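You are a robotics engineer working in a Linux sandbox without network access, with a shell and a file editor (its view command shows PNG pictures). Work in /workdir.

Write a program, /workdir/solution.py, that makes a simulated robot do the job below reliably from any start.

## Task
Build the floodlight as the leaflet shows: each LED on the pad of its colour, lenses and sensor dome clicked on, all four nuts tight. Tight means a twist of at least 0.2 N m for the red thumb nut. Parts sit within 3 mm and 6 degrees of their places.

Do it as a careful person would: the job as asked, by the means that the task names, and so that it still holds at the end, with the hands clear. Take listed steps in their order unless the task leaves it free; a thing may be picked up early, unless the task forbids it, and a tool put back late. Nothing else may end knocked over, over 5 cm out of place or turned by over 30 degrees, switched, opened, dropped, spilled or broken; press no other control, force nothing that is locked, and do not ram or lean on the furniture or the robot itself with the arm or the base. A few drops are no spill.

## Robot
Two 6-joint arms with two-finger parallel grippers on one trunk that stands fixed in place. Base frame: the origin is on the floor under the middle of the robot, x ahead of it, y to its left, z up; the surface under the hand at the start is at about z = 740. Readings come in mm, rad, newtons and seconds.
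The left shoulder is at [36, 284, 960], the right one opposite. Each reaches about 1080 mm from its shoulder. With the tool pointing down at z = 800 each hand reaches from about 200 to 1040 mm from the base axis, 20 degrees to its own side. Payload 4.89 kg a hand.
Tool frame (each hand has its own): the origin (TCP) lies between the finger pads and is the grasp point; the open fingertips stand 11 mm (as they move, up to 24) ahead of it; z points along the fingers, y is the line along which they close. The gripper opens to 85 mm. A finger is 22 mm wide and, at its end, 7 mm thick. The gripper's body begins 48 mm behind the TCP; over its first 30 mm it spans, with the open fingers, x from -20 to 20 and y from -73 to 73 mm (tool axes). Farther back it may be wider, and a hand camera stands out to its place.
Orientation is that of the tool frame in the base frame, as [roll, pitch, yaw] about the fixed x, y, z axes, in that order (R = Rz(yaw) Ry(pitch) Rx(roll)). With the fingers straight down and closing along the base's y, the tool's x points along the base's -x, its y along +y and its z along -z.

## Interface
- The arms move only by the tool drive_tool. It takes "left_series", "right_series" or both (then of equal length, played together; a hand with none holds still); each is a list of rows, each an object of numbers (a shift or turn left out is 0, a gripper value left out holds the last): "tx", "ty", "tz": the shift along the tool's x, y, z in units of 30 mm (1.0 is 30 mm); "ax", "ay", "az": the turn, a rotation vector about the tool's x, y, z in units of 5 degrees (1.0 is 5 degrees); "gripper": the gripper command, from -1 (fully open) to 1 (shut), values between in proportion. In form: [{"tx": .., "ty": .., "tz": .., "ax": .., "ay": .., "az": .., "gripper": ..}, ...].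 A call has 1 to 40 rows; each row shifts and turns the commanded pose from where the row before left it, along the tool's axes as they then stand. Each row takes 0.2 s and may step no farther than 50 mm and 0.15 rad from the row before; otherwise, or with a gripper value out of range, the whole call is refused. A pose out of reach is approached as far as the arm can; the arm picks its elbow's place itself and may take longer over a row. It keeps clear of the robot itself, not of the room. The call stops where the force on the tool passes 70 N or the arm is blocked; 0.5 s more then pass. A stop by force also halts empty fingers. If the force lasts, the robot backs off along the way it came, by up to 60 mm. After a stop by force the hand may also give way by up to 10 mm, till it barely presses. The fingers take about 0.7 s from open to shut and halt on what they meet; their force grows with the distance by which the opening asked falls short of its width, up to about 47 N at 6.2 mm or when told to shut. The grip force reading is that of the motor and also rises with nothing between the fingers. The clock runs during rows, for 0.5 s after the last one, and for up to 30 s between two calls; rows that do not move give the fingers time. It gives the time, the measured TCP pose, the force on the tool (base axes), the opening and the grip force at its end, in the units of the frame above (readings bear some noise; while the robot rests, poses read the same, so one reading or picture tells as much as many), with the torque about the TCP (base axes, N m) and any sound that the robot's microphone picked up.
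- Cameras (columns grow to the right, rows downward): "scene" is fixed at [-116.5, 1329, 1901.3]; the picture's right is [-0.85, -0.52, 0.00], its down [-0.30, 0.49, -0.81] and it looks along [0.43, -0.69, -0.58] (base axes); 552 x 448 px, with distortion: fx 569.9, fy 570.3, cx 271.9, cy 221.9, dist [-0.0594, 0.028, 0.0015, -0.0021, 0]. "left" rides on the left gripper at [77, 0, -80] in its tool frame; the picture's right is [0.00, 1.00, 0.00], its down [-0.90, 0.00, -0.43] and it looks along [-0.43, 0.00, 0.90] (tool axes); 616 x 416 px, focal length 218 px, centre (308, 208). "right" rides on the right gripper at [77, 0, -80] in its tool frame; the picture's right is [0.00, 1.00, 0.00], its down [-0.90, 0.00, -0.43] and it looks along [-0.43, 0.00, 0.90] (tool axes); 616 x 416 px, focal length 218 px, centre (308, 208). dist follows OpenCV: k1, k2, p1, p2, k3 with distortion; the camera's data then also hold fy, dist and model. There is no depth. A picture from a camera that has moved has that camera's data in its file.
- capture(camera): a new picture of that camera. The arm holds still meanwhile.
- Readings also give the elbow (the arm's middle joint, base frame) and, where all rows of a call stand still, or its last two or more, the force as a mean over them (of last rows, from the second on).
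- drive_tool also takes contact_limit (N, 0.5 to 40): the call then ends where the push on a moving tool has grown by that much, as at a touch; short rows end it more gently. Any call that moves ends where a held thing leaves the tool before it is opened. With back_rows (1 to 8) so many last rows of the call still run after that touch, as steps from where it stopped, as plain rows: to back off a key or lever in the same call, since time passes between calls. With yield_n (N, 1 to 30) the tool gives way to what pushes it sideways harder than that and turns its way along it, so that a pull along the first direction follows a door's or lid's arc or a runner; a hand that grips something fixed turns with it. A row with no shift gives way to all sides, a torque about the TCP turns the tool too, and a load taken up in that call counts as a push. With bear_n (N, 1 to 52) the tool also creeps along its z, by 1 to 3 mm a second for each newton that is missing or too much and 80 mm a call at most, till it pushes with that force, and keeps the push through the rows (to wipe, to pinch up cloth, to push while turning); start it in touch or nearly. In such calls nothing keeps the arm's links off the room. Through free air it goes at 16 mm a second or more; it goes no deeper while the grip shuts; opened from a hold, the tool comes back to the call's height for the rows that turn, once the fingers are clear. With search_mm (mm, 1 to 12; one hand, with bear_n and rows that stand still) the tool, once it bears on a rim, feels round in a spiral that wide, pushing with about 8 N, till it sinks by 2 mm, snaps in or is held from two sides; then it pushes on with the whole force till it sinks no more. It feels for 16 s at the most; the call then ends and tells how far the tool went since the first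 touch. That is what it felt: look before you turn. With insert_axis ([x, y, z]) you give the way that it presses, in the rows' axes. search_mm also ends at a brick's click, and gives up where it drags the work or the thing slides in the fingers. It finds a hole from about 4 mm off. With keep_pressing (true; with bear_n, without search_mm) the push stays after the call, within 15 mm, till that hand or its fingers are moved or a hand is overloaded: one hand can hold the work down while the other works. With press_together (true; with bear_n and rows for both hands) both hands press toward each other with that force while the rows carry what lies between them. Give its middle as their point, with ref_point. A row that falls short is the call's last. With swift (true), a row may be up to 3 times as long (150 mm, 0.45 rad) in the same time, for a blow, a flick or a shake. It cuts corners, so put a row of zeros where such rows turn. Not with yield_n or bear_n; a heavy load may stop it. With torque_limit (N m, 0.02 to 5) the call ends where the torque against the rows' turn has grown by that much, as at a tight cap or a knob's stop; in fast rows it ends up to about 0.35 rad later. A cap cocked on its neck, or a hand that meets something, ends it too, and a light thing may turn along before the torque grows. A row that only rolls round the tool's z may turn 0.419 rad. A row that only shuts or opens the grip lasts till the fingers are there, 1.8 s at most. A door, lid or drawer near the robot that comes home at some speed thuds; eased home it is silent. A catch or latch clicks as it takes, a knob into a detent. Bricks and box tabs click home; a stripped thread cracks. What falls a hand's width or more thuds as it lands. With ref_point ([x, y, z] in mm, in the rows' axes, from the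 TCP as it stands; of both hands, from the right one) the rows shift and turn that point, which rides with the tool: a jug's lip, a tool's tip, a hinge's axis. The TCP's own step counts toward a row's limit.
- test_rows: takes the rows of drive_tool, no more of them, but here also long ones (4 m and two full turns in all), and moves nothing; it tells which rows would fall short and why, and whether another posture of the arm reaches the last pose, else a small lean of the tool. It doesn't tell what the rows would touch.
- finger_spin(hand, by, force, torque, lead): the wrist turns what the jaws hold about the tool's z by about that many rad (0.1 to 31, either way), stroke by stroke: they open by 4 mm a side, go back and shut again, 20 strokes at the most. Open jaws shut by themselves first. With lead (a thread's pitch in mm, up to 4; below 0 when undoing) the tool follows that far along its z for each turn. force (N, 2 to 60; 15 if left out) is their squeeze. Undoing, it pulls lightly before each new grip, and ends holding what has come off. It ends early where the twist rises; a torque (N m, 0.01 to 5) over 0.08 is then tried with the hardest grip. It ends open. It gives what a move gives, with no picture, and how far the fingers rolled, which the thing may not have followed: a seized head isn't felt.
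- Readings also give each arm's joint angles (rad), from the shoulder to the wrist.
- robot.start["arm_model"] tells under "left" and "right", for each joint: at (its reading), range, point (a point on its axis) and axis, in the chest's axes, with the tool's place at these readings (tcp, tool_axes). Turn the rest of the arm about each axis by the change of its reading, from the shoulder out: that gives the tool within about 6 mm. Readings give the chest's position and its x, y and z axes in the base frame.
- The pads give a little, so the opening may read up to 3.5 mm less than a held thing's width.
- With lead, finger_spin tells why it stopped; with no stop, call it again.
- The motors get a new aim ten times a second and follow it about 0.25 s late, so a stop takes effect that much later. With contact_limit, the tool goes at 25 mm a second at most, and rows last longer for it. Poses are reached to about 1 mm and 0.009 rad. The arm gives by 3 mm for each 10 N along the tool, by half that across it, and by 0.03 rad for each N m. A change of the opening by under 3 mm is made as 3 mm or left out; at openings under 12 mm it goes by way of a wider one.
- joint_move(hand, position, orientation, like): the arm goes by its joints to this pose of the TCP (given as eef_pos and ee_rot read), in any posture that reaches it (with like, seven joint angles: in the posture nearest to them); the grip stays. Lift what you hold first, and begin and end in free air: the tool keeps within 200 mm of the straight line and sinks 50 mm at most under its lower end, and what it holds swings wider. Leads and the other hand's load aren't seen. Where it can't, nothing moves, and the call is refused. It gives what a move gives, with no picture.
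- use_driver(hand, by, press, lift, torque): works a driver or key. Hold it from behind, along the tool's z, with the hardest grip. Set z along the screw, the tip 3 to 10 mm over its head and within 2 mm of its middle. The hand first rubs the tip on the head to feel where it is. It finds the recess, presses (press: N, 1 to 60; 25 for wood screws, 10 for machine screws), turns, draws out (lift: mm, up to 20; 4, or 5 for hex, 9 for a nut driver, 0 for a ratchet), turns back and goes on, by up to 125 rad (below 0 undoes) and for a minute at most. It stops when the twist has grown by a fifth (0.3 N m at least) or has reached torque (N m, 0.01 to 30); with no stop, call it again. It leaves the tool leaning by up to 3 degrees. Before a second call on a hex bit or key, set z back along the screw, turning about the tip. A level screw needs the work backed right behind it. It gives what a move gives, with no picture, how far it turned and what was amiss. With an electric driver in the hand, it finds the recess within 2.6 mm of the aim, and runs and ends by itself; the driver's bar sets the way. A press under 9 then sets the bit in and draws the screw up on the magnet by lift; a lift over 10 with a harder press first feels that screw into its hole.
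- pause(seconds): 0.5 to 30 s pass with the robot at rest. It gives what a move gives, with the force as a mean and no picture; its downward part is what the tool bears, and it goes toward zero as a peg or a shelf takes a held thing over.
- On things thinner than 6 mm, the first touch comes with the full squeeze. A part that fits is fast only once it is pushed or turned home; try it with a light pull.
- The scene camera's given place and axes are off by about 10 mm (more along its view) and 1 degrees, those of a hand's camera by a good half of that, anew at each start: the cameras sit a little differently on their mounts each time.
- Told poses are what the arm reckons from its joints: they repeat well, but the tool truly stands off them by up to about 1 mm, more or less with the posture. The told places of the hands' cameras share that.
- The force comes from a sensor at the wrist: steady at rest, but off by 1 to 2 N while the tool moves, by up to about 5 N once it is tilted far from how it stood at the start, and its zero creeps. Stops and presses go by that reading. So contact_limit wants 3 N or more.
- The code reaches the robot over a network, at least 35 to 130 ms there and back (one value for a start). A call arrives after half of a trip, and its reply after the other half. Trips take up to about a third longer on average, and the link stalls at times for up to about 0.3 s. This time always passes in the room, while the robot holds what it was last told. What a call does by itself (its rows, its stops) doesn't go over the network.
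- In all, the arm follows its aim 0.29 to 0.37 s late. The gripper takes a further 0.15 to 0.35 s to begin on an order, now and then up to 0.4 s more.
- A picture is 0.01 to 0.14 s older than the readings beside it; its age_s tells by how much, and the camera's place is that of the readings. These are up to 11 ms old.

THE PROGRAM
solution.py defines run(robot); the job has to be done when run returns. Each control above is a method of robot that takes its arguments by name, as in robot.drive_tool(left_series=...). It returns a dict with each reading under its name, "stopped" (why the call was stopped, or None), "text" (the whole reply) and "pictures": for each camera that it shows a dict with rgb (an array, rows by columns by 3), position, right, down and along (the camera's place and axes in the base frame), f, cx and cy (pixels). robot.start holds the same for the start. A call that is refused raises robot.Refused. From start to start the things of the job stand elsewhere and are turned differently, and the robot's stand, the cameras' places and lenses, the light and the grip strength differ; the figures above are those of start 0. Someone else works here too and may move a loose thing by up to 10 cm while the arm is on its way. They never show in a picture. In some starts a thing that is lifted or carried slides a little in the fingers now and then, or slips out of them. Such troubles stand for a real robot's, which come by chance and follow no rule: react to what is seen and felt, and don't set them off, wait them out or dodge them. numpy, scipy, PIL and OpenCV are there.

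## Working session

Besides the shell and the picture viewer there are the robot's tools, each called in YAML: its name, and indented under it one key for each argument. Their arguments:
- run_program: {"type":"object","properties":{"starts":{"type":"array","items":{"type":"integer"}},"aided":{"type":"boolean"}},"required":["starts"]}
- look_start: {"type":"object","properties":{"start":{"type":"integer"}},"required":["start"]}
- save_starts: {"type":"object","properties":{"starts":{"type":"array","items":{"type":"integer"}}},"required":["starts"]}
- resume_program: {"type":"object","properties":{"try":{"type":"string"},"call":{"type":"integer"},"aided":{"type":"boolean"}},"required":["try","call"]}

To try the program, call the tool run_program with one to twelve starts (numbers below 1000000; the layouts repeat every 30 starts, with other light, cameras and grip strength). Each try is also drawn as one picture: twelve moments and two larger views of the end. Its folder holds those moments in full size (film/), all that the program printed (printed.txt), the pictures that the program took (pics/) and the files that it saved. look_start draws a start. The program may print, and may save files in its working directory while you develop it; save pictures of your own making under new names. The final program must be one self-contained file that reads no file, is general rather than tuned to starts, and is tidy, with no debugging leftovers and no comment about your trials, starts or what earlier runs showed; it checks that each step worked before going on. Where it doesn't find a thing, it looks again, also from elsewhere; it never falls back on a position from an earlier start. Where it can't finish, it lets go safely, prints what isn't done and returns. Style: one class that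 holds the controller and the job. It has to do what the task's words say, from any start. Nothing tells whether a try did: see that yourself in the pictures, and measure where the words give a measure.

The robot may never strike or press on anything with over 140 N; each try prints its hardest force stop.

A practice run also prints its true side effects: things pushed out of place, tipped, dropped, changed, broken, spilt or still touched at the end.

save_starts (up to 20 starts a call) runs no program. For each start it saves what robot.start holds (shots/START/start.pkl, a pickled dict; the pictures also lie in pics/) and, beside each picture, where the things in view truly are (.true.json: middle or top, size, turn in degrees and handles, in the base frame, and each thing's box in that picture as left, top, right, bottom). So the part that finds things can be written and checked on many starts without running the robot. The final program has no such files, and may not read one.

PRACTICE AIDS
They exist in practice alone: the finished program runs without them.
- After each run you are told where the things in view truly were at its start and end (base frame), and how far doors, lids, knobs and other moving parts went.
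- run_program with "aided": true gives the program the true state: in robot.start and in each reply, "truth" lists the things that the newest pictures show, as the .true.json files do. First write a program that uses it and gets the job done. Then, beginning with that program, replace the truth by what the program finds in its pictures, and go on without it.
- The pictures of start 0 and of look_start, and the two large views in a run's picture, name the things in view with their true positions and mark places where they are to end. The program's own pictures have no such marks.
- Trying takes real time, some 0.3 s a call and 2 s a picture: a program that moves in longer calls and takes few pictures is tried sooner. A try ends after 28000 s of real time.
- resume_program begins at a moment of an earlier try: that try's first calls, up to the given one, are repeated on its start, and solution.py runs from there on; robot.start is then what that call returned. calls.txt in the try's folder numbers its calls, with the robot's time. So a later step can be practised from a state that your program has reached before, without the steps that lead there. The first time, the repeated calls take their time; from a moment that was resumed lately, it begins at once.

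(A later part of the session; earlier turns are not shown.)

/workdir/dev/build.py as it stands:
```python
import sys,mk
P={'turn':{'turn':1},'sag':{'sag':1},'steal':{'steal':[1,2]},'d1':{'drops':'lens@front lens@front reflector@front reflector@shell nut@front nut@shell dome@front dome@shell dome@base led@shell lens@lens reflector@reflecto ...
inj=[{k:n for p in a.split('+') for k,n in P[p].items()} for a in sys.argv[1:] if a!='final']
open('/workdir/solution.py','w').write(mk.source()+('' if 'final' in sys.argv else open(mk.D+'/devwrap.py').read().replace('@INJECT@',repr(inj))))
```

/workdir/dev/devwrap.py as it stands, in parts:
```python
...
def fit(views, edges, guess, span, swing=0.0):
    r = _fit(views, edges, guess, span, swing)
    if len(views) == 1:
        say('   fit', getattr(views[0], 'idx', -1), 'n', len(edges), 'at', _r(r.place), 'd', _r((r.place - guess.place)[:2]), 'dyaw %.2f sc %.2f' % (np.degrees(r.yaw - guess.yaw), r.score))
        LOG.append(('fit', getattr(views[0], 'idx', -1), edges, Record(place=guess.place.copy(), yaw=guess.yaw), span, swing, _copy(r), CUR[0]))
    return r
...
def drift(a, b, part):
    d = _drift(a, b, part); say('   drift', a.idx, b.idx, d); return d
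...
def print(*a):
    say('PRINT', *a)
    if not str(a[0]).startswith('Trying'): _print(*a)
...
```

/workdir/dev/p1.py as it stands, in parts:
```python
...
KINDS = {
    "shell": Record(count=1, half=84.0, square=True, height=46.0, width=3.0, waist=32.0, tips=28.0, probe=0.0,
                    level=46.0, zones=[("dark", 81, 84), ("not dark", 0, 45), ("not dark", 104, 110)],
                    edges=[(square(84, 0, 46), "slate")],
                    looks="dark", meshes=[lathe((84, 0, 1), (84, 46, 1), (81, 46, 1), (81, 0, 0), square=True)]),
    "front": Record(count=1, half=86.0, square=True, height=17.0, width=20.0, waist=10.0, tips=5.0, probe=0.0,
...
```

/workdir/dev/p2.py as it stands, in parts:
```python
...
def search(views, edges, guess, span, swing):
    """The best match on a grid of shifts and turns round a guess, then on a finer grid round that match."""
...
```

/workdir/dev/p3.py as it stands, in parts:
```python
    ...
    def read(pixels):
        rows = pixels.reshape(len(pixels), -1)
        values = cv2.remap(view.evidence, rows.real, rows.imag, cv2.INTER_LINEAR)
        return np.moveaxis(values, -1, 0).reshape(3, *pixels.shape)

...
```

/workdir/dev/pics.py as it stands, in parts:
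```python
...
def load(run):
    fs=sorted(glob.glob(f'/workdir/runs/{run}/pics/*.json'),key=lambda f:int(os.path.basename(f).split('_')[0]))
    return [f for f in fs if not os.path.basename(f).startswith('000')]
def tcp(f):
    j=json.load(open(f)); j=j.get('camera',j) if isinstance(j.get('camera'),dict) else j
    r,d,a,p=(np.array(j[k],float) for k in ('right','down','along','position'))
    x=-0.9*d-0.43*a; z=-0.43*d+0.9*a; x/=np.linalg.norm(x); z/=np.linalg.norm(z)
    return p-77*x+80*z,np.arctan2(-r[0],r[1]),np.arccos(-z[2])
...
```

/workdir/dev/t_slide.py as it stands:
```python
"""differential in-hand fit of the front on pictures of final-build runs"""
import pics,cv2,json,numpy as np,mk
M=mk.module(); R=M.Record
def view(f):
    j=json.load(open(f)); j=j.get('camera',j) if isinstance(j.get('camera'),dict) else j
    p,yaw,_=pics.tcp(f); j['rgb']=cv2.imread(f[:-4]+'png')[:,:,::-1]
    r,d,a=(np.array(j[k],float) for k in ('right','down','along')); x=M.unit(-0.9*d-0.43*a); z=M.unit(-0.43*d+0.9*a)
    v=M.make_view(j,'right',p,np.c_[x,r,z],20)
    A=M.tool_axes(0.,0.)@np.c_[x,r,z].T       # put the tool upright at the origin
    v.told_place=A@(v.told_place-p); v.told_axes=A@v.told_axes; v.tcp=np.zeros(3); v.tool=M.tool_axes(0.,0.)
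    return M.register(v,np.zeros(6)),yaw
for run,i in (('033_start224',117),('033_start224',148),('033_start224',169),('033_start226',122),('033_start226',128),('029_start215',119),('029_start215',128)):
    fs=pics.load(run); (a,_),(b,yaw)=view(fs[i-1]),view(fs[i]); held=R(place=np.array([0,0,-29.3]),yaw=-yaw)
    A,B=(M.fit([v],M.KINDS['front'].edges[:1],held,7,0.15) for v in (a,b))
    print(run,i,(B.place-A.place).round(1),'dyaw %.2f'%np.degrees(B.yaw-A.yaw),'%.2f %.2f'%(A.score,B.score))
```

```bash
cd /workdir/dev && python odd.py 037; for r in ../runs/037*; do grep -A16 "TURN" $r/trace.txt | grep "TURN\|fit\|< feel\|^!" | cut -c1-100; echo snaps $(grep -c "snap" $r/trace.txt) torque $(grep -c "rose to the torque" $r/trace.txt); done; python build.py final; mkdir -p old7; cp p?.py old7/; cp ../solution.py final_038.py; awk 'length>120' ../solution.py | wc -l
```

```text
037_start168 inj 0 real 3: pick nut is not where it was
037_start169 inj 0 real 0: pick shell is not where it was
   TURN 0.081
   fit 145 n 1 at [800.15, -35.31, 864.0] d [-0.22, 0.82] dyaw -3.13 sc 0.77
< feel 0.19 miss [-0.09, 0.66, -0.0]
snaps 5 torque 4
   TURN 1.206
   fit 99 n 1 at [649.55, 14.98, 863.7] d [0.34, -0.38] dyaw 3.20 sc 0.84
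< feel -0.00 miss [0.25, -0.2, 0.0]
   fit 100 n 4 at [649.72, 15.61, 740.0] d [0.1, -0.0] dyaw -0.04 sc 0.90
snaps 5 torque 4
0
```

run_program:
  starts: [230,231,232,233,234,235,236,237,238,239]

```text
start 230: the program ran to its end; ended at 2100 s after 802 calls; force stops 0; side effects: none; picture: runs/038_start230/film.png
truly, at the start (base frame, mm): warm flood led middle [597.0, -12.0, 746.0], turned -125.0 degrees; flood reflector middle [615.0, 191.0, 756.0], turned 111.0 degrees; cool flood led middle [493.0, 2.0, 746.0], turned -10.0 degrees; flood reflector middle [554.0, 356.0, 756.0], turned -163.0 degrees; warm flood led middle [638.0, -292.0, 746.0], turned 43.0 degrees; flood reflector middle [406.0, 152.0, 756.0], turned 147.0 degrees; cool flood led middle [468.0, -146.0, 746.0], turned -34.0 degrees; flood reflector middle [539.0, 104.0, 756.0], turned 116.0 degrees; floodlight shell middle [807.0, 245.0, 763.0], turned -77.0 degrees; floodlight front middle [845.0, -265.0, 748.0], turned -90.0 degrees; flood lens middle [596.0, -101.0, 745.0], turned 147.0 degrees; red thumb nut middle [748.0, 87.0, 747.0], turned 63.0 degrees; flood lens middle [655.0, -407.0, 745.0], turned 73.0 degrees; red thumb nut middle [652.0, 326.0, 747.0], turned 93.0 degrees; flood lens middle [689.0, -204.0, 745.0], turned 23.0 degrees; red thumb nut middle [930.0, -468.0, 747.0], turned -32.0 degrees
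truly, at the end (base frame, mm): flood reflector middle [786.0, 1.0, 791.0], turned 118.0 degrees; flood reflector middle [714.0, 1.0, 791.0], turned -164.0 degrees; flood reflector middle [714.0, -70.0, 791.0], turned 97.0 degrees; flood reflector middle [786.0, -71.0, 791.0], turned 79.0 degrees; floodlight shell middle [750.0, -34.0, 793.0], turned -90.0 degrees; floodlight front middle [751.0, -35.0, 824.0], turned -90.0 degrees; flood lens middle [786.0, -71.0, 810.0], turned 132.0 degrees; red thumb nut middle [682.0, -103.0, 827.0], turned 121.0 degrees; flood lens middle [714.0, 1.0, 810.0], turned 88.0 degrees; red thumb nut middle [818.0, 33.0, 827.0], turned 59.0 degrees; flood lens middle [786.0, 1.0, 810.0], turned 15.0 degrees; red thumb nut middle [682.0, 33.0, 827.0], turned -37.0 degrees; flood lens middle [714.0, -70.0, 810.0], turned -176.0 degrees; red thumb nut middle [818.0, -103.0, 827.0], turned -96.0 degrees; sensor dome middle [751.0, -35.0, 832.0], turned 106.0 degrees
Trying again: the reflector part has slipped out of the fingers.
Trying again: the shell part has slipped out of the fingers.
The floodlight is built.

start 231: the program ran to its end; ended at 1895 s after 693 calls; force stops 0; side effects: none; picture: runs/038_start231/film.png
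truly, at the start (base frame, mm): warm flood led middle [676.0, -125.0, 746.0], turned -145.0 degrees; flood reflector middle [533.0, 255.0, 756.0], turned 70.0 degrees; cool flood led middle [606.0, 352.0, 746.0], turned 176.0 degrees; flood reflector middle [600.0, 109.0, 756.0], turned -12.0 degrees; warm flood led middle [554.0, -102.0, 746.0], turned 18.0 degrees; flood reflector middle [850.0, 146.0, 756.0], turned 7.0 degrees; cool flood led middle [555.0, -264.0, 746.0], turned -46.0 degrees; flood reflector middle [816.0, 453.0, 756.0], turned 161.0 degrees; floodlight shell middle [824.0, 285.0, 763.0], turned -91.0 degrees; floodlight front middle [845.0, -215.0, 748.0], turned -90.0 degrees; flood lens middle [892.0, -81.0, 745.0], turned 156.0 degrees; red thumb nut middle [475.0, 160.0, 747.0], turned 120.0 degrees; flood lens middle [654.0, -409.0, 745.0], turned -5.0 degrees; red thumb nut middle [662.0, 242.0, 747.0], turned 1.0 degrees; flood lens middle [789.0, -368.0, 745.0], turned 70.0 degrees; red thumb nut middle [679.0, -302.0, 747.0], turned 45.0 degrees
truly, at the end (base frame, mm): warm flood led middle [786.0, -24.0, 776.0], turned 180.0 degrees; flood reflector middle [714.0, -23.0, 791.0], turned 69.0 degrees; cool flood led middle [786.0, 49.0, 776.0], turned 180.0 degrees; flood reflector middle [786.0, -24.0, 791.0], turned 3.0 degrees; warm flood led middle [715.0, 49.0, 776.0], turned 0.0 degrees; flood reflector middle [787.0, 49.0, 791.0], turned -31.0 degrees; cool flood led middle [714.0, -23.0, 776.0], turned -90.0 degrees; flood reflector middle [714.0, 49.0, 791.0], turned 146.0 degrees; floodlight shell middle [751.0, 13.0, 793.0], turned -90.0 degrees; floodlight front middle [751.0, 12.0, 824.0], turned -91.0 degrees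; flood lens middle [787.0, 49.0, 810.0], turned 142.0 degrees; red thumb nut middle [819.0, 80.0, 827.0], turned 115.0 degrees; flood lens middle [714.0, 49.0, 810.0], turned 11.0 degrees; red thumb nut middle [818.0, -56.0, 827.0], turned -7.0 degrees; flood lens middle [714.0, -23.0, 810.0], turned 78.0 degrees; red thumb nut middle [683.0, 81.0, 827.0], turned 22.0 degrees
Trying again: the nut part is not where it was.
The floodlight is built.

start 232: the program ran to its end; ended at 2065 s after 1115 calls; force stops 0; side effects: fl nut2 on the floor; picture: runs/038_start232/film.png
truly, at the start (base frame, mm): warm flood led middle [937.0, 46.0, 746.0], turned -131.0 degrees; flood reflector middle [578.0, 126.0, 756.0], turned -157.0 degrees; cool flood led middle [665.0, 53.0, 746.0], turned 56.0 degrees; flood reflector middle [693.0, 154.0, 756.0], turned 117.0 degrees; warm flood led middle [700.0, -276.0, 746.0], turned 61.0 degrees; flood reflector middle [676.0, 249.0, 756.0], turned -82.0 degrees; cool flood led middle [529.0, -302.0, 746.0], turned 24.0 degrees; flood reflector middle [771.0, 442.0, 756.0], turned 33.0 degrees; floodlight shell middle [860.0, 289.0, 763.0], turned -1.0 degrees; floodlight front middle [895.0, -215.0, 748.0], turned -90.0 degrees; flood lens middle [565.0, -91.0, 745.0], turned -135.0 degrees; red thumb nut middle [922.0, 141.0, 747.0], turned 91.0 degrees; flood lens middle [737.0, -199.0, 745.0], turned -165.0 degrees; red thumb nut middle [689.0, 377.0, 747.0], turned 139.0 degrees; flood lens middle [802.0, -445.0, 745.0], turned 140.0 degrees; red thumb nut middle [649.0, -96.0, 747.0], turned 122.0 degrees
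truly, at the end (base frame, mm): flood reflector middle [837.0, 51.0, 791.0], turned 166.0 degrees; flood reflector middle [836.0, -20.0, 791.0], turned 134.0 degrees; flood reflector middle [764.0, 52.0, 791.0], turned 130.0 degrees; flood reflector middle [765.0, -21.0, 791.0], turned 17.0 degrees; floodlight shell middle [800.0, 15.0, 793.0], turned -90.0 degrees; floodlight front middle [799.0, 16.0, 824.0], turned -90.0 degrees; flood lens middle [837.0, 51.0, 810.0], turned -157.0 degrees; red thumb nut middle [922.0, 141.0, 747.0], turned 91.0 degrees; flood lens middle [836.0, -20.0, 810.0], turned -172.0 degrees; red thumb nut middle [689.0, 377.0, 747.0], turned 139.0 degrees; flood lens middle [765.0, -21.0, 810.0], turned -136.0 degrees; flood lens middle [764.0, 52.0, 810.0], turned 68.0 degrees; red thumb nut middle [761.0, -335.0, 747.0], turned -5.0 degrees; sensor dome middle [568.0, 244.0, 752.0], turned -174.0 degrees
Trying again: the reflector part has slipped out of the fingers.
Trying again: the lens part has slipped out of the fingers.
Trying again: the nut part does not go into its seat.
Trying again: the nut part has slipped out of the fingers.
Trying again: a nut part is not in sight.
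Trying again: a nut part is not in sight.
Trying again: a nut part is not in sight.
Trying again: a nut part is not in sight.
Trying again: a nut part is not in sight.
Trying again: a nut part is not in sight.
Trying again: a nut part is not in sight.
Trying again: a nut part is not in sight.
Stopped: the step failed each time. Not fitted: nut, nut, nut, nut, dome.

start 233: the program ran to its end; ended at 1972 s after 763 calls; force stops 0; side effects: none; picture: runs/038_start233/film.png
truly, at the start (base frame, mm): warm flood led middle [711.0, -138.0, 746.0], turned -23.0 degrees; flood reflector middle [757.0, 439.0, 756.0], turned 11.0 degrees; cool flood led middle [805.0, 159.0, 746.0], turned 116.0 degrees; flood reflector middle [708.0, 141.0, 756.0], turned 99.0 degrees; warm flood led middle [592.0, -165.0, 746.0], turned -177.0 degrees; flood reflector middle [769.0, 286.0, 756.0], turned 76.0 degrees; cool flood led middle [773.0, -167.0, 746.0], turned -110.0 degrees; flood reflector middle [1050.0, 345.0, 756.0], turned 150.0 degrees; floodlight shell middle [945.0, 195.0, 763.0], turned -90.0 degrees; floodlight front middle [922.0, -257.0, 748.0], turned -82.0 degrees; flood lens middle [1017.0, -471.0, 745.0], turned -18.0 degrees; red thumb nut middle [870.0, 320.0, 747.0], turned -111.0 degrees; flood lens middle [816.0, -405.0, 745.0], turned -78.0 degrees; red thumb nut middle [552.0, 207.0, 747.0], turned 50.0 degrees; flood lens middle [675.0, -35.0, 745.0], turned 33.0 degrees; red thumb nut middle [917.0, -414.0, 747.0], turned -96.0 degrees
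truly, at the end (base frame, mm): warm flood led middle [768.0, 1.0, 776.0], turned 0.0 degrees; flood reflector middle [769.0, -70.0, 791.0], turned -4.0 degrees; cool flood led middle [768.0, -71.0, 776.0], turned 90.0 degrees; flood reflector middle [839.0, -70.0, 791.0], turned 70.0 degrees; flood reflector middle [840.0, 2.0, 791.0], turned 75.0 degrees; flood reflector middle [768.0, 2.0, 791.0], turned 144.0 degrees; floodlight shell middle [804.0, -35.0, 793.0], turned -90.0 degrees; floodlight front middle [804.0, -35.0, 824.0], turned -90.0 degrees; flood lens middle [768.0, 2.0, 810.0], turned 5.0 degrees; red thumb nut middle [736.0, -103.0, 827.0], turned -128.0 degrees; flood lens middle [769.0, -70.0, 810.0], turned -70.0 degrees; red thumb nut middle [872.0, 33.0, 827.0], turned 50.0 degrees; flood lens middle [839.0, -70.0, 810.0], turned 11.0 degrees; red thumb nut middle [736.0, 33.0, 827.0], turned -106.0 degrees; flood lens middle [840.0, 2.0, 810.0], turned 67.0 degrees; red thumb nut middle [872.0, -103.0, 827.0], turned 25.0 degrees
Trying again: the warm part is not where it was.
The floodlight is built.

start 234: the program ran to its end; ended at 1936 s after 727 calls; force stops 0; side effects: none; picture: runs/038_start234/film.png
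truly, at the start (base frame, mm): warm flood led middle [685.0, 194.0, 746.0], turned -86.0 degrees; flood reflector middle [691.0, 282.0, 756.0], turned -144.0 degrees; cool flood led middle [729.0, -139.0, 746.0], turned 167.0 degrees; flood reflector middle [770.0, 238.0, 756.0], turned 6.0 degrees; warm flood led middle [616.0, -205.0, 746.0], turned 71.0 degrees; flood reflector middle [895.0, 390.0, 756.0], turned 75.0 degrees; cool flood led middle [720.0, 49.0, 746.0], turned 155.0 degrees; flood reflector middle [602.0, 37.0, 756.0], turned -14.0 degrees; floodlight shell middle [918.0, 213.0, 763.0], turned -90.0 degrees; floodlight front middle [945.0, -215.0, 748.0], turned -90.0 degrees; flood lens middle [660.0, -97.0, 745.0], turned -157.0 degrees; red thumb nut middle [809.0, 349.0, 747.0], turned -176.0 degrees; flood lens middle [810.0, -211.0, 745.0], turned -107.0 degrees; red thumb nut middle [697.0, 124.0, 747.0], turned 98.0 degrees; flood lens middle [702.0, -386.0, 745.0], turned -174.0 degrees; red thumb nut middle [826.0, -334.0, 747.0], turned -80.0 degrees
truly, at the end (base frame, mm): warm flood led middle [850.0, -21.0, 776.0], turned -90.0 degrees; flood reflector middle [778.0, -21.0, 791.0], turned -144.0 degrees; cool flood led middle [778.0, -20.0, 776.0], turned 90.0 degrees; flood reflector middle [851.0, 50.0, 791.0], turned 13.0 degrees; warm flood led middle [779.0, 51.0, 776.0], turned 90.0 degrees; flood reflector middle [778.0, 51.0, 791.0], turned 66.0 degrees; cool flood led middle [851.0, 51.0, 776.0], turned 180.0 degrees; flood reflector middle [850.0, -21.0, 791.0], turned -43.0 degrees; floodlight shell middle [814.0, 15.0, 793.0], turned -90.0 degrees; floodlight front middle [815.0, 15.0, 824.0], turned -91.0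 degrees; flood lens middle [850.0, -21.0, 810.0], turned -128.0 degrees; red thumb nut middle [882.0, 83.0, 827.0], turned 172.0 degrees; flood lens middle [851.0, 50.0, 810.0], turned -69.0 degrees; red thumb nut middle [882.0, -53.0, 827.0], turned 104.0 degrees; flood lens middle [778.0, -21.0, 810.0], turned -167.0 degrees; red thumb nut middle [746.0, -53.0, 827.0], turned -95.0 degrees
The floodlight is built.

start 235: the program ran to its end; ended at 1906 s after 707 calls; force stops 0; side effects: none; picture: runs/038_start235/film.png
truly, at the start (base frame, mm): warm flood led middle [513.0, 20.0, 746.0], turned 108.0 degrees; flood reflector middle [718.0, 286.0, 756.0], turned -73.0 degrees; cool flood led middle [584.0, 128.0, 746.0], turned -3.0 degrees; flood reflector middle [646.0, 45.0, 756.0], turned 11.0 degrees; warm flood led middle [931.0, 3.0, 746.0], turned 95.0 degrees; flood reflector middle [638.0, 196.0, 756.0], turned 177.0 degrees; cool flood led middle [672.0, -136.0, 746.0], turned 0.0 degrees; flood reflector middle [855.0, 354.0, 756.0], turned -35.0 degrees; floodlight shell middle [880.0, 178.0, 763.0], turned -89.0 degrees; floodlight front middle [844.0, -262.0, 748.0], turned -134.0 degrees; flood lens middle [670.0, -280.0, 745.0], turned 167.0 degrees; red thumb nut middle [706.0, 418.0, 747.0], turned -150.0 degrees; flood lens middle [773.0, -432.0, 745.0], turned 66.0 degrees; red thumb nut middle [945.0, 56.0, 747.0], turned 7.0 degrees; flood lens middle [618.0, -58.0, 745.0], turned -111.0 degrees; red thumb nut middle [906.0, -496.0, 747.0], turned 17.0 degrees
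truly, at the end (base frame, mm): warm flood led middle [836.0, -71.0, 776.0], turned 90.0 degrees; flood reflector middle [763.0, -71.0, 791.0], turned -74.0 degrees; cool flood led middle [763.0, -71.0, 776.0], turned 0.0 degrees; flood reflector middle [836.0, -70.0, 791.0], turned -19.0 degrees; warm flood led middle [764.0, 1.0, 776.0], turned 90.0 degrees; flood reflector middle [837.0, 1.0, 791.0], turned -176.0 degrees; cool flood led middle [836.0, 1.0, 776.0], turned 0.0 degrees; flood reflector middle [764.0, 1.0, 791.0], turned -42.0 degrees; floodlight shell middle [800.0, -35.0, 793.0], turned -90.0 degrees; floodlight front middle [800.0, -35.0, 824.0], turned -90.0 degrees; flood lens middle [837.0, 1.0, 810.0], turned 168.0 degrees; red thumb nut middle [732.0, 33.0, 827.0], turned 173.0 degrees; flood lens middle [764.0, 1.0, 810.0], turned 81.0 degrees; red thumb nut middle [868.0, 33.0, 827.0], turned -141.0 degrees; flood lens middle [836.0, -70.0, 810.0], turned -134.0 degrees; red thumb nut middle [732.0, -103.0, 827.0], turned 62.0 degrees
The floodlight is built.

start 236: the program ran to its end; ended at 2200 s after 849 calls; force stops 0; side effects: none; picture: runs/038_start236/film.png
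truly, at the start (base frame, mm): warm flood led middle [808.0, -124.0, 746.0], turned 161.0 degrees; flood reflector middle [572.0, -8.0, 756.0], turned -98.0 degrees; cool flood led middle [547.0, 158.0, 746.0], turned 96.0 degrees; flood reflector middle [884.0, 509.0, 756.0], turned 122.0 degrees; warm flood led middle [702.0, 153.0, 746.0], turned 115.0 degrees; flood reflector middle [975.0, 420.0, 756.0], turned 148.0 degrees; cool flood led middle [656.0, -178.0, 746.0], turned -84.0 degrees; flood reflector middle [894.0, 415.0, 756.0], turned -106.0 degrees; floodlight shell middle [918.0, 242.0, 763.0], turned -105.0 degrees; floodlight front middle [945.0, -215.0, 748.0], turned -90.0 degrees; flood lens middle [611.0, -331.0, 745.0], turned 125.0 degrees; red thumb nut middle [737.0, 325.0, 747.0], turned -92.0 degrees; flood lens middle [689.0, -17.0, 745.0], turned 150.0 degrees; red thumb nut middle [677.0, 313.0, 747.0], turned -24.0 degrees; flood lens middle [772.0, -200.0, 745.0], turned 115.0 degrees; red thumb nut middle [817.0, -454.0, 747.0], turned -121.0 degrees
truly, at the end (base frame, mm): warm flood led middle [850.0, -20.0, 776.0], turned 180.0 degrees; flood reflector middle [850.0, -20.0, 791.0], turned -68.0 degrees; cool flood led middle [850.0, 51.0, 776.0], turned 90.0 degrees; flood reflector middle [778.0, -19.0, 791.0], turned 71.0 degrees; warm flood led middle [778.0, 52.0, 776.0], turned 180.0 degrees; flood reflector middle [778.0, 52.0, 791.0], turned 133.0 degrees; cool flood led middle [778.0, -20.0, 776.0], turned -90.0 degrees; flood reflector middle [850.0, 52.0, 791.0], turned -114.0 degrees; floodlight shell middle [814.0, 16.0, 793.0], turned -90.0 degrees; floodlight front middle [814.0, 16.0, 824.0], turned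 -90.0 degrees; flood lens middle [778.0, 52.0, 810.0], turned 132.0 degrees; red thumb nut middle [882.0, 83.0, 827.0], turned -114.0 degrees; flood lens middle [850.0, -20.0, 810.0], turned 127.0 degrees; red thumb nut middle [746.0, -52.0, 827.0], turned -41.0 degrees; flood lens middle [850.0, 52.0, 810.0], turned 153.0 degrees; red thumb nut middle [882.0, -53.0, 827.0], turned -98.0 degrees
Trying again: the reflector part did not sit right.
The floodlight is built.

start 237: the program ran to its end; ended at 1854 s after 688 calls; force stops 0; side effects: none; picture: runs/038_start237/film.png
truly, at the start (base frame, mm): warm flood led middle [783.0, 42.0, 746.0], turned -26.0 degrees; flood reflector middle [738.0, 377.0, 756.0], turned 70.0 degrees; cool flood led middle [393.0, 156.0, 746.0], turned 148.0 degrees; flood reflector middle [540.0, 112.0, 756.0], turned -39.0 degrees; warm flood led middle [589.0, 259.0, 746.0], turned 88.0 degrees; flood reflector middle [471.0, 345.0, 756.0], turned 14.0 degrees; cool flood led middle [510.0, -255.0, 746.0], turned -140.0 degrees; flood reflector middle [442.0, 263.0, 756.0], turned -90.0 degrees; floodlight shell middle [745.0, 195.0, 763.0], turned -90.0 degrees; floodlight front middle [745.0, -265.0, 748.0], turned -90.0 degrees; flood lens middle [627.0, -515.0, 745.0], turned -128.0 degrees; red thumb nut middle [906.0, 253.0, 747.0], turned -104.0 degrees; flood lens middle [386.0, -114.0, 745.0], turned 105.0 degrees; red thumb nut middle [871.0, 314.0, 747.0], turned 155.0 degrees; flood lens middle [466.0, -360.0, 745.0], turned 118.0 degrees; red thumb nut middle [673.0, -413.0, 747.0], turned 65.0 degrees
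truly, at the end (base frame, mm): flood reflector middle [613.0, 1.0, 791.0], turned 63.0 degrees; flood reflector middle [686.0, -71.0, 791.0], turned -17.0 degrees; warm flood led middle [614.0, 1.0, 776.0], turned 90.0 degrees; flood reflector middle [614.0, -72.0, 791.0], turned 6.0 degrees; flood reflector middle [687.0, 0.0, 791.0], turned -91.0 degrees; floodlight shell middle [650.0, -35.0, 793.0], turned -90.0 degrees; floodlight front middle [650.0, -35.0, 824.0], turned -90.0 degrees; flood lens middle [613.0, 1.0, 810.0], turned -60.0 degrees; red thumb nut middle [582.0, 33.0, 827.0], turned -83.0 degrees; flood lens middle [687.0, 0.0, 810.0], turned 150.0 degrees; red thumb nut middle [582.0, -103.0, 827.0], turned 137.0 degrees; flood lens middle [614.0, -72.0, 810.0], turned 127.0 degrees; red thumb nut middle [718.0, 33.0, 827.0], turned 60.0 degrees; flood lens middle [686.0, -71.0, 810.0], turned 135.0 degrees; red thumb nut middle [718.0, -103.0, 827.0], turned -131.0 degrees; sensor dome middle [650.0, -35.0, 832.0], turned -40.0 degrees
The floodlight is built.

start 238: the program ran to its end; ended at 1955 s after 741 calls; force stops 0; side effects: none; picture: runs/038_start238/film.png
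truly, at the start (base frame, mm): warm flood led middle [757.0, 174.0, 746.0], turned -27.0 degrees; flood reflector middle [607.0, 220.0, 756.0], turned -46.0 degrees; cool flood led middle [501.0, 203.0, 746.0], turned 153.0 degrees; flood reflector middle [860.0, 407.0, 756.0], turned 41.0 degrees; warm flood led middle [714.0, -203.0, 746.0], turned -109.0 degrees; flood reflector middle [569.0, 119.0, 756.0], turned 111.0 degrees; cool flood led middle [508.0, -179.0, 746.0], turned 98.0 degrees; flood reflector middle [717.0, 418.0, 756.0], turned -19.0 degrees; floodlight shell middle [895.0, 245.0, 763.0], turned -90.0 degrees; floodlight front middle [862.0, -195.0, 748.0], turned -162.0 degrees; flood lens middle [589.0, -173.0, 745.0], turned 146.0 degrees; red thumb nut middle [926.0, 399.0, 747.0], turned -175.0 degrees; flood lens middle [555.0, -81.0, 745.0], turned 120.0 degrees; red thumb nut middle [665.0, 42.0, 747.0], turned -143.0 degrees; flood lens middle [773.0, -387.0, 745.0], turned -24.0 degrees; red thumb nut middle [636.0, -102.0, 747.0], turned -62.0 degrees
truly, at the end (base frame, mm): warm flood led middle [836.0, -21.0, 776.0], turned 0.0 degrees; flood reflector middle [835.0, 51.0, 791.0], turned -40.0 degrees; cool flood led middle [763.0, -21.0, 776.0], turned -180.0 degrees; flood reflector middle [763.0, -22.0, 791.0], turned 34.0 degrees; warm flood led middle [764.0, 51.0, 776.0], turned -90.0 degrees; flood reflector middle [836.0, -21.0, 791.0], turned 74.0 degrees; cool flood led middle [836.0, 51.0, 776.0], turned 90.0 degrees; flood reflector middle [763.0, 51.0, 791.0], turned -34.0 degrees; floodlight shell middle [799.0, 15.0, 793.0], turned -90.0 degrees; floodlight front middle [800.0, 15.0, 824.0], turned -180.0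 degrees; flood lens middle [835.0, 51.0, 810.0], turned -161.0 degrees; red thumb nut middle [732.0, -53.0, 827.0], turned 170.0 degrees; flood lens middle [836.0, -21.0, 810.0], turned 99.0 degrees; red thumb nut middle [868.0, -53.0, 827.0], turned -176.0 degrees; flood lens middle [763.0, 51.0, 810.0], turned -16.0 degrees; red thumb nut middle [867.0, 83.0, 827.0], turned -39.0 degrees
Trying again: the lens part has slipped out of the fingers.
The floodlight is built.

start 239: the program ran to its end; ended at 2136 s after 805 calls; force stops 0; side effects: none; picture: runs/038_start239/film.png
truly, at the start (base frame, mm): warm flood led middle [605.0, -25.0, 746.0], turned 40.0 degrees; flood reflector middle [719.0, 231.0, 756.0], turned -50.0 degrees; cool flood led middle [915.0, 380.0, 746.0], turned 52.0 degrees; flood reflector middle [581.0, 224.0, 756.0], turned 163.0 degrees; warm flood led middle [571.0, -117.0, 746.0], turned 109.0 degrees; flood reflector middle [678.0, 318.0, 756.0], turned -95.0 degrees; cool flood led middle [645.0, 82.0, 746.0], turned 87.0 degrees; flood reflector middle [487.0, 46.0, 756.0], turned 101.0 degrees; floodlight shell middle [880.0, 224.0, 763.0], turned -101.0 degrees; floodlight front middle [895.0, -215.0, 748.0], turned -90.0 degrees; flood lens middle [704.0, -120.0, 745.0], turned -79.0 degrees; red thumb nut middle [740.0, 323.0, 747.0], turned 34.0 degrees; flood lens middle [721.0, -300.0, 745.0], turned -77.0 degrees; red thumb nut middle [740.0, 384.0, 747.0], turned 60.0 degrees; flood lens middle [573.0, -402.0, 745.0], turned -133.0 degrees; red thumb nut middle [1027.0, -349.0, 747.0], turned -39.0 degrees
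truly, at the end (base frame, mm): flood reflector middle [835.0, -21.0, 791.0], turned -42.0 degrees; flood reflector middle [837.0, 50.0, 791.0], turned 171.0 degrees; warm flood led middle [764.0, 51.0, 776.0], turned 90.0 degrees; flood reflector middle [764.0, 51.0, 791.0], turned -94.0 degrees; flood reflector middle [765.0, -21.0, 791.0], turned 63.0 degrees; floodlight shell middle [801.0, 15.0, 793.0], turned -90.0 degrees; floodlight front middle [801.0, 14.0, 824.0], turned -90.0 degrees; flood lens middle [835.0, -21.0, 810.0], turned -94.0 degrees; red thumb nut middle [868.0, 83.0, 827.0], turned 18.0 degrees; flood lens middle [837.0, 50.0, 810.0], turned -78.0 degrees; red thumb nut middle [732.0, -53.0, 827.0], turned 36.0 degrees; flood lens middle [764.0, 51.0, 810.0], turned -123.0 degrees; red thumb nut middle [732.0, 83.0, 827.0], turned -58.0 degrees; flood lens middle [765.0, -21.0, 810.0], turned 91.0 degrees; red thumb nut middle [868.0, -53.0, 827.0], turned -94.0 degrees; sensor dome middle [801.0, 14.0, 832.0], turned 13.0 degrees
Trying again: the warm part has slipped out of the fingers.
Trying again: the cool part has slipped out of the fingers.
Trying again: the cool part has slipped out of the fingers.
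The floodlight is built.
```

```bash
cd /workdir/dev; python - <<'E'
import pics,numpy as np,os
run='038_start232'
fs=pics.load(run); P=[pics.tcp(f) for f in fs]
L=[l.split() for l in open(f'/workdir/runs/{run}/calls.txt')]; caps=[i for i,l in enumerate(L) if l[3]=='capture']
k=[i for i in range(1,len(fs)) if 889<P[i][0][2]<896.5 and 767<P[i-1][0][2]<772][-1]
for i in range(k+1,k+22):
    print(i,P[i][0],'%.2f'%P[i][1],caps[i]+1,' '.join(f"{float(L[j][1])-float(L[j-1][1]):.1f}" for j in range(caps[i]+1,caps[i+1])))
E
```

```text
137 [800.2  15.7 900.9] 0.00 700 2.5 2.3 1.2 1.9 2.2 2.2
138 [868.1 -53.4 901. ] -0.00 707 2.7 3.3 1.0
139 [649.7 -95.  796.2] 0.26 711 1.2 2.0 1.5
140 [649.3 -95.5 768.4] 0.26 715 3.9
141 [868.1 -53.  870.5] -0.00 717 1.2 1.1 1.3 1.6 0.9 1.0 4.5 1.7 1.4 2.1 1.6 3.9
142 [ 525.  -370.2 1011.2] 0.00 730 2.9
143 [ 525.3 -149.9 1011.2] 0.00 732 2.6
144 [ 645.6  -30.3 1010.6] 0.00 734 2.6
145 [ 765.4 -151.1 1011.2] 0.00 736 2.5
146 [ 844.9 -291.4 1010.7] -0.00 738 2.4
147 [ 764.9 -370.2 1011.4] -0.00 740 3.6 1.9 2.2
148 [ 526.6  370.6 1008.7] -0.00 744 2.9
149 [ 525.6  151.4 1009.8] -0.00 746 2.5
150 [ 645.7   31.8 1009.1] -0.00 748 2.6
151 [ 766.1  151.8 1009.5] -0.00 750 2.6
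152 [ 846.7  291.9 1009.5] -0.00 752 2.3
153 [ 766.4  371.5 1008.8] -0.00 754 11.5 5.1
154 [888.2 -92.6 880.8] -2.22 757 3.5
155 [820.9 -90.3 882.3] -1.02 759 3.6
156 [ 794.2 -151.9  882. ] 0.18 761 3.6
157 [ 841.8 -198.5  881.9] 1.37 763 3.6
```

```bash
cd /workdir/dev && python - <<'E'
import pics,cv2,numpy as np
fs=pics.load('038_start232')
ims=[cv2.resize(cv2.imread(fs[i][:-4]+'png')[y:y+120,248:368],None,fx=3,fy=3,interpolation=cv2.INTER_CUBIC) for i,y in ((138,150),(139,180),(140,200),(141,200))]
cv2.imwrite('m.png',np.hstack(ims))
E
```

```text
(no output)
```

View /workdir/dev/m.png

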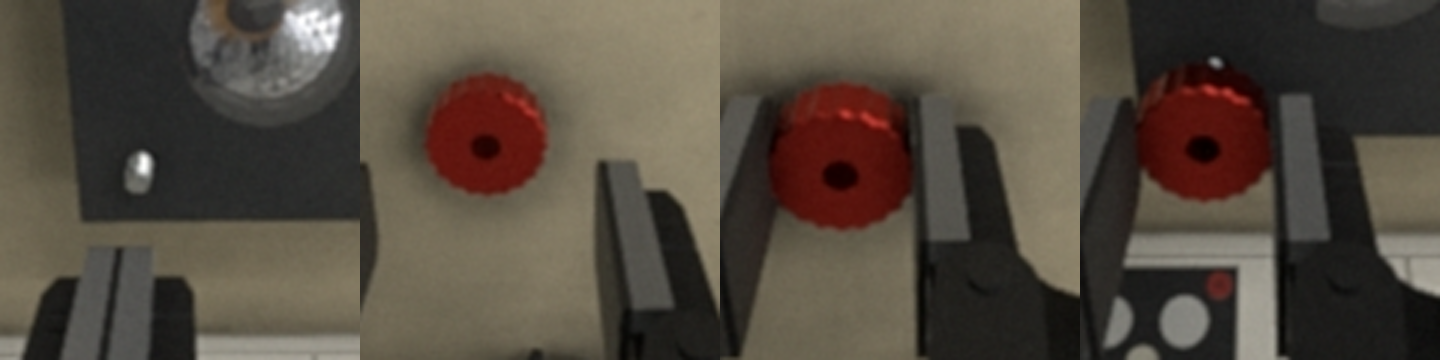

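```bash
cd /workdir/dev; cd ../runs; python - <<'E'
import glob,re,collections
n=collections.Counter()
for f in sorted(glob.glob('0[23]*/trace.txt')):
    L=open(f).read().split('\n')
    for i,l in enumerate(L):
        if l.startswith('   drift'):
            d=float(l.split()[3]); kind=[re.search(r"'(\w+)'",m)[1] for m in L[i-5:i] if m.startswith('> set_in')]
            if not kind: continue
            kind=kind[0]; s=''; h=None
            for m in L[i+1:i+30]:
                if m.startswith('< feel'): h=float(m.split()[2])
                if 'search_mm' in m: s+='S'
                if m.startswith('!'): s+='!' if 'seat' in m else 'x'; break
                if m.startswith('> check'): break
            n[kind]+=1
            if d>0.6 or '!' in s: print(f[:3],f[9:12].strip('/'),kind[:4],*l.split()[1:3],'d',d,'h',h,s,end=' | ')
print(n)
E
```

```text
020 65 cool 42 43 d 0.75 h 0.09  | 020 68 dome 100 101 d 4.25 h None x | 020 68 dome 103 104 d 4.25 h None x | 020 68 dome 106 107 d 3.25 h None x | 020 68 dome 109 110 d 5.0 h None x | 020 68 dome 112 113 d 1.25 h 10.81 S | 020 77 cool 33 34 d 2.0 h None x | 020 83 cool 34 35 d 0.75 h 0.09  | 020 85 warm 54 55 d 1.0 h 0.3  | 020 85 lens 95 96 d 2.0 h None x | 020 85 lens 102 103 d 1.125 h 1.21  | 020 89 dome 128 129 d 1.25 h 10.1 S | 022 101 cool 86 87 d 5.0 h 4.1  | 022 102 lens 95 96 d 5.5 h 0.48  | 022 93 cool 87 88 d 1.0 h 1.79  | 022 93 lens 219 220 d 4.25 h 4.69  | 022 94 shel 157 158 d 0.75 h 3.8  | 022 95 fron 150 151 d 2.0 h 19.99 S! | 022 95 dome 181 182 d 1.0 h 10.69  | 022 96 dome 170 171 d 0.75 h None x | 022 99 refl 61 62 d 1.75 h 1.53  | 024 106 cool 39 40 d 5.25 h 0.1  | 024 108 dome 158 159 d 0.75 h 0.6  | 024 112 refl 63 64 d 3.0 h 4.09  | 024 113 refl 117 118 d 0.75 h -0.11  | 024 113 shel 181 182 d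 0.75 h 0.19  | 024 116 cool 36 37 d 0.75 h 0.29  | 025 118 dome 386 387 d 1.5 h None x | 025 123 cool 56 57 d 0.25 h 13.49 ! | 026 141 cool 36 37 d 0.875 h 0.0  | 026 142 refl 48 49 d 0.75 h None x | 026 142 dome 246 247 d 0.75 h 0.7  | 026 149 cool 58 59 d 0.75 h 1.8  | 026 149 warm 93 94 d 2.25 h 2.8  | 026 154 shel 337 338 d 1.0 h 0.08  | 027 200 dome 222 223 d 2.0 h -0.01  | 027 201 cool 48 49 d 2.0 h 3.0 S | 027 201 nut 113 114 d 5.5 h 12.4 S | 027 204 lens 82 83 d 1.0 h 1.79  | 027 204 dome 152 153 d 1.25 h 0.79  | 027 208 cool 46 47 d 2.75 h 6.29 S | 027 208 lens 96 97 d 2.25 h 3.59  | 028 160 nut 143 144 d 1.75 h 5.98  | 028 160 nut 148 149 d 2.25 h 6.08  | 028 161 refl 73 74 d 0.0 h -4.52 ! | 028 161 nut 203 204 d 1.75 h 5.98  | 028 164 refl 67 68 d 0.0 h -4.83 ! | 032 166 cool 50 51 d 5.0 h 0.29  | 032 166 nut 169 170 d 3.5 h 9.79  | 032 216 shel 135 136 d 1.25 h 3.99  | 032 218 shel 128 129 d 0.75 h -0.01  | 032 218 fron 133 134 d 0.0 h 14.99 S! | Counter({'reflector': 261, 'lens': 230, 'nut': 199, 'cool': 148, 'warm': 139, 'shell': 60, 'front': 54, 'dome': 54})
```

```bash
cd /workdir/dev && export OMP_NUM_THREADS=1 && sed -n '1,/return M.register/p' t_slide.py > t_232.py && cat >> t_232.py <<'E'
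fs=pics.load('038_start232'); (a,_),(b,_)=view(fs[140]),view(fs[141])
A=M.fit([a],M.KINDS['nut'].edges,R(place=np.array([0,0,-27.5]),yaw=0.),14); A.kind='nut'
print(A.place,A.score,'drift',M.drift(a,b,A))
for dz in range(0,11,1):
    B=M.fit([b],M.KINDS['nut'].edges,R(place=A.place-[0,0,dz],yaw=0.),9); print(dz,(B.place-A.place).round(1)[:2],end='; ')
E
python t_232.py; cd /workdir; cat > solution.py <<'E'
def run(robot):
    s = robot.start
    print(s["right_eef_pos"], s["right_force"], s["right_grip_width"], s["stopped"], s["text"][-330:])
E
```

```text
[ -3.3  -9.8 -27.5] 0.696969696969697 drift 1.5
0 [-5.  -0.8]; 1 [-4.3 -0.7]; 2 [-3.5 -0.7]; 3 [-2.9 -0.6]; 4 [-2.3 -0.5]; 5 [-1.6 -0.5]; 6 [-1.  -0.5]; 7 [-0.2 -0.4]; 8 [ 0.8 -0.5]; 9 [ 1.6 -0.5]; 10 [ 2.4 -0.5]; 
```

resume_program:
  try: "038_start232"
  call: 724

```text
start 232: the program ran to its end; ended at 1362 s after 0 calls; force stops 0; side effects: fl nut2 is still touched; picture: runs/039_start232/film.png
truly, at the start (base frame, mm): warm flood led middle [937.0, 46.0, 746.0], turned -131.0 degrees; flood reflector middle [578.0, 126.0, 756.0], turned -157.0 degrees; cool flood led middle [665.0, 53.0, 746.0], turned 56.0 degrees; flood reflector middle [693.0, 154.0, 756.0], turned 117.0 degrees; warm flood led middle [700.0, -276.0, 746.0], turned 61.0 degrees; flood reflector middle [676.0, 249.0, 756.0], turned -82.0 degrees; cool flood led middle [529.0, -302.0, 746.0], turned 24.0 degrees; flood reflector middle [771.0, 442.0, 756.0], turned 33.0 degrees; floodlight shell middle [860.0, 289.0, 763.0], turned -1.0 degrees; floodlight front middle [895.0, -215.0, 748.0], turned -90.0 degrees; flood lens middle [565.0, -91.0, 745.0], turned -135.0 degrees; red thumb nut middle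 [922.0, 141.0, 747.0], turned 91.0 degrees; flood lens middle [737.0, -199.0, 745.0], turned -165.0 degrees; red thumb nut middle [689.0, 377.0, 747.0], turned 139.0 degrees; flood lens middle [802.0, -445.0, 745.0], turned 140.0 degrees; red thumb nut middle [649.0, -96.0, 747.0], turned 122.0 degrees
truly, at the end (base frame, mm): warm flood led middle [764.0, 51.0, 776.0], turned -90.0 degrees; flood reflector middle [837.0, 52.0, 791.0], turned 166.0 degrees; cool flood led middle [837.0, 51.0, 776.0], turned 90.0 degrees; flood reflector middle [836.0, -20.0, 791.0], turned 134.0 degrees; warm flood led middle [836.0, -21.0, 776.0], turned 90.0 degrees; flood reflector middle [764.0, 52.0, 791.0], turned 130.0 degrees; cool flood led middle [765.0, -21.0, 776.0], turned 0.0 degrees; flood reflector middle [765.0, -21.0, 791.0], turned 17.0 degrees; floodlight shell middle [800.0, 15.0, 793.0], turned -90.0 degrees; floodlight front middle [800.0, 16.0, 824.0], turned -90.0 degrees; flood lens middle [837.0, 52.0, 810.0], turned -157.0 degrees; red thumb nut middle [922.0, 141.0, 747.0], turned 91.0 degrees; flood lens middle [836.0, -20.0, 810.0], turned -171.0 degrees; red thumb nut middle [689.0, 377.0, 747.0], turned 139.0 degrees; flood lens middle [765.0, -21.0, 810.0], turned -136.0 degrees; red thumb nut middle [868.0, -53.0, 833.0], turned 105.0 degrees
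[867.6, -53.2, 861.2] [0.8, -0.4, 1.5] 25.3 stopped in row 4 (right hand): it sank and bears again, or is held from two sides; the commanded pose is now the measured one out the tool's z of: [2.793, -3.316]
the right tool went since the first touch: [-0.3, -0.1, -0.1]
chest position: [-0.1, 0.0, 959.9]
chest axes: [[1.0, -0.0001, 0.0], [0.0001, 1.0, 0.0], [0.0, 0.0, 1.0]]
stopped in row 4 (right hand): it sank and bears again, or is held from two sides; the commanded pose is now the measured one
```

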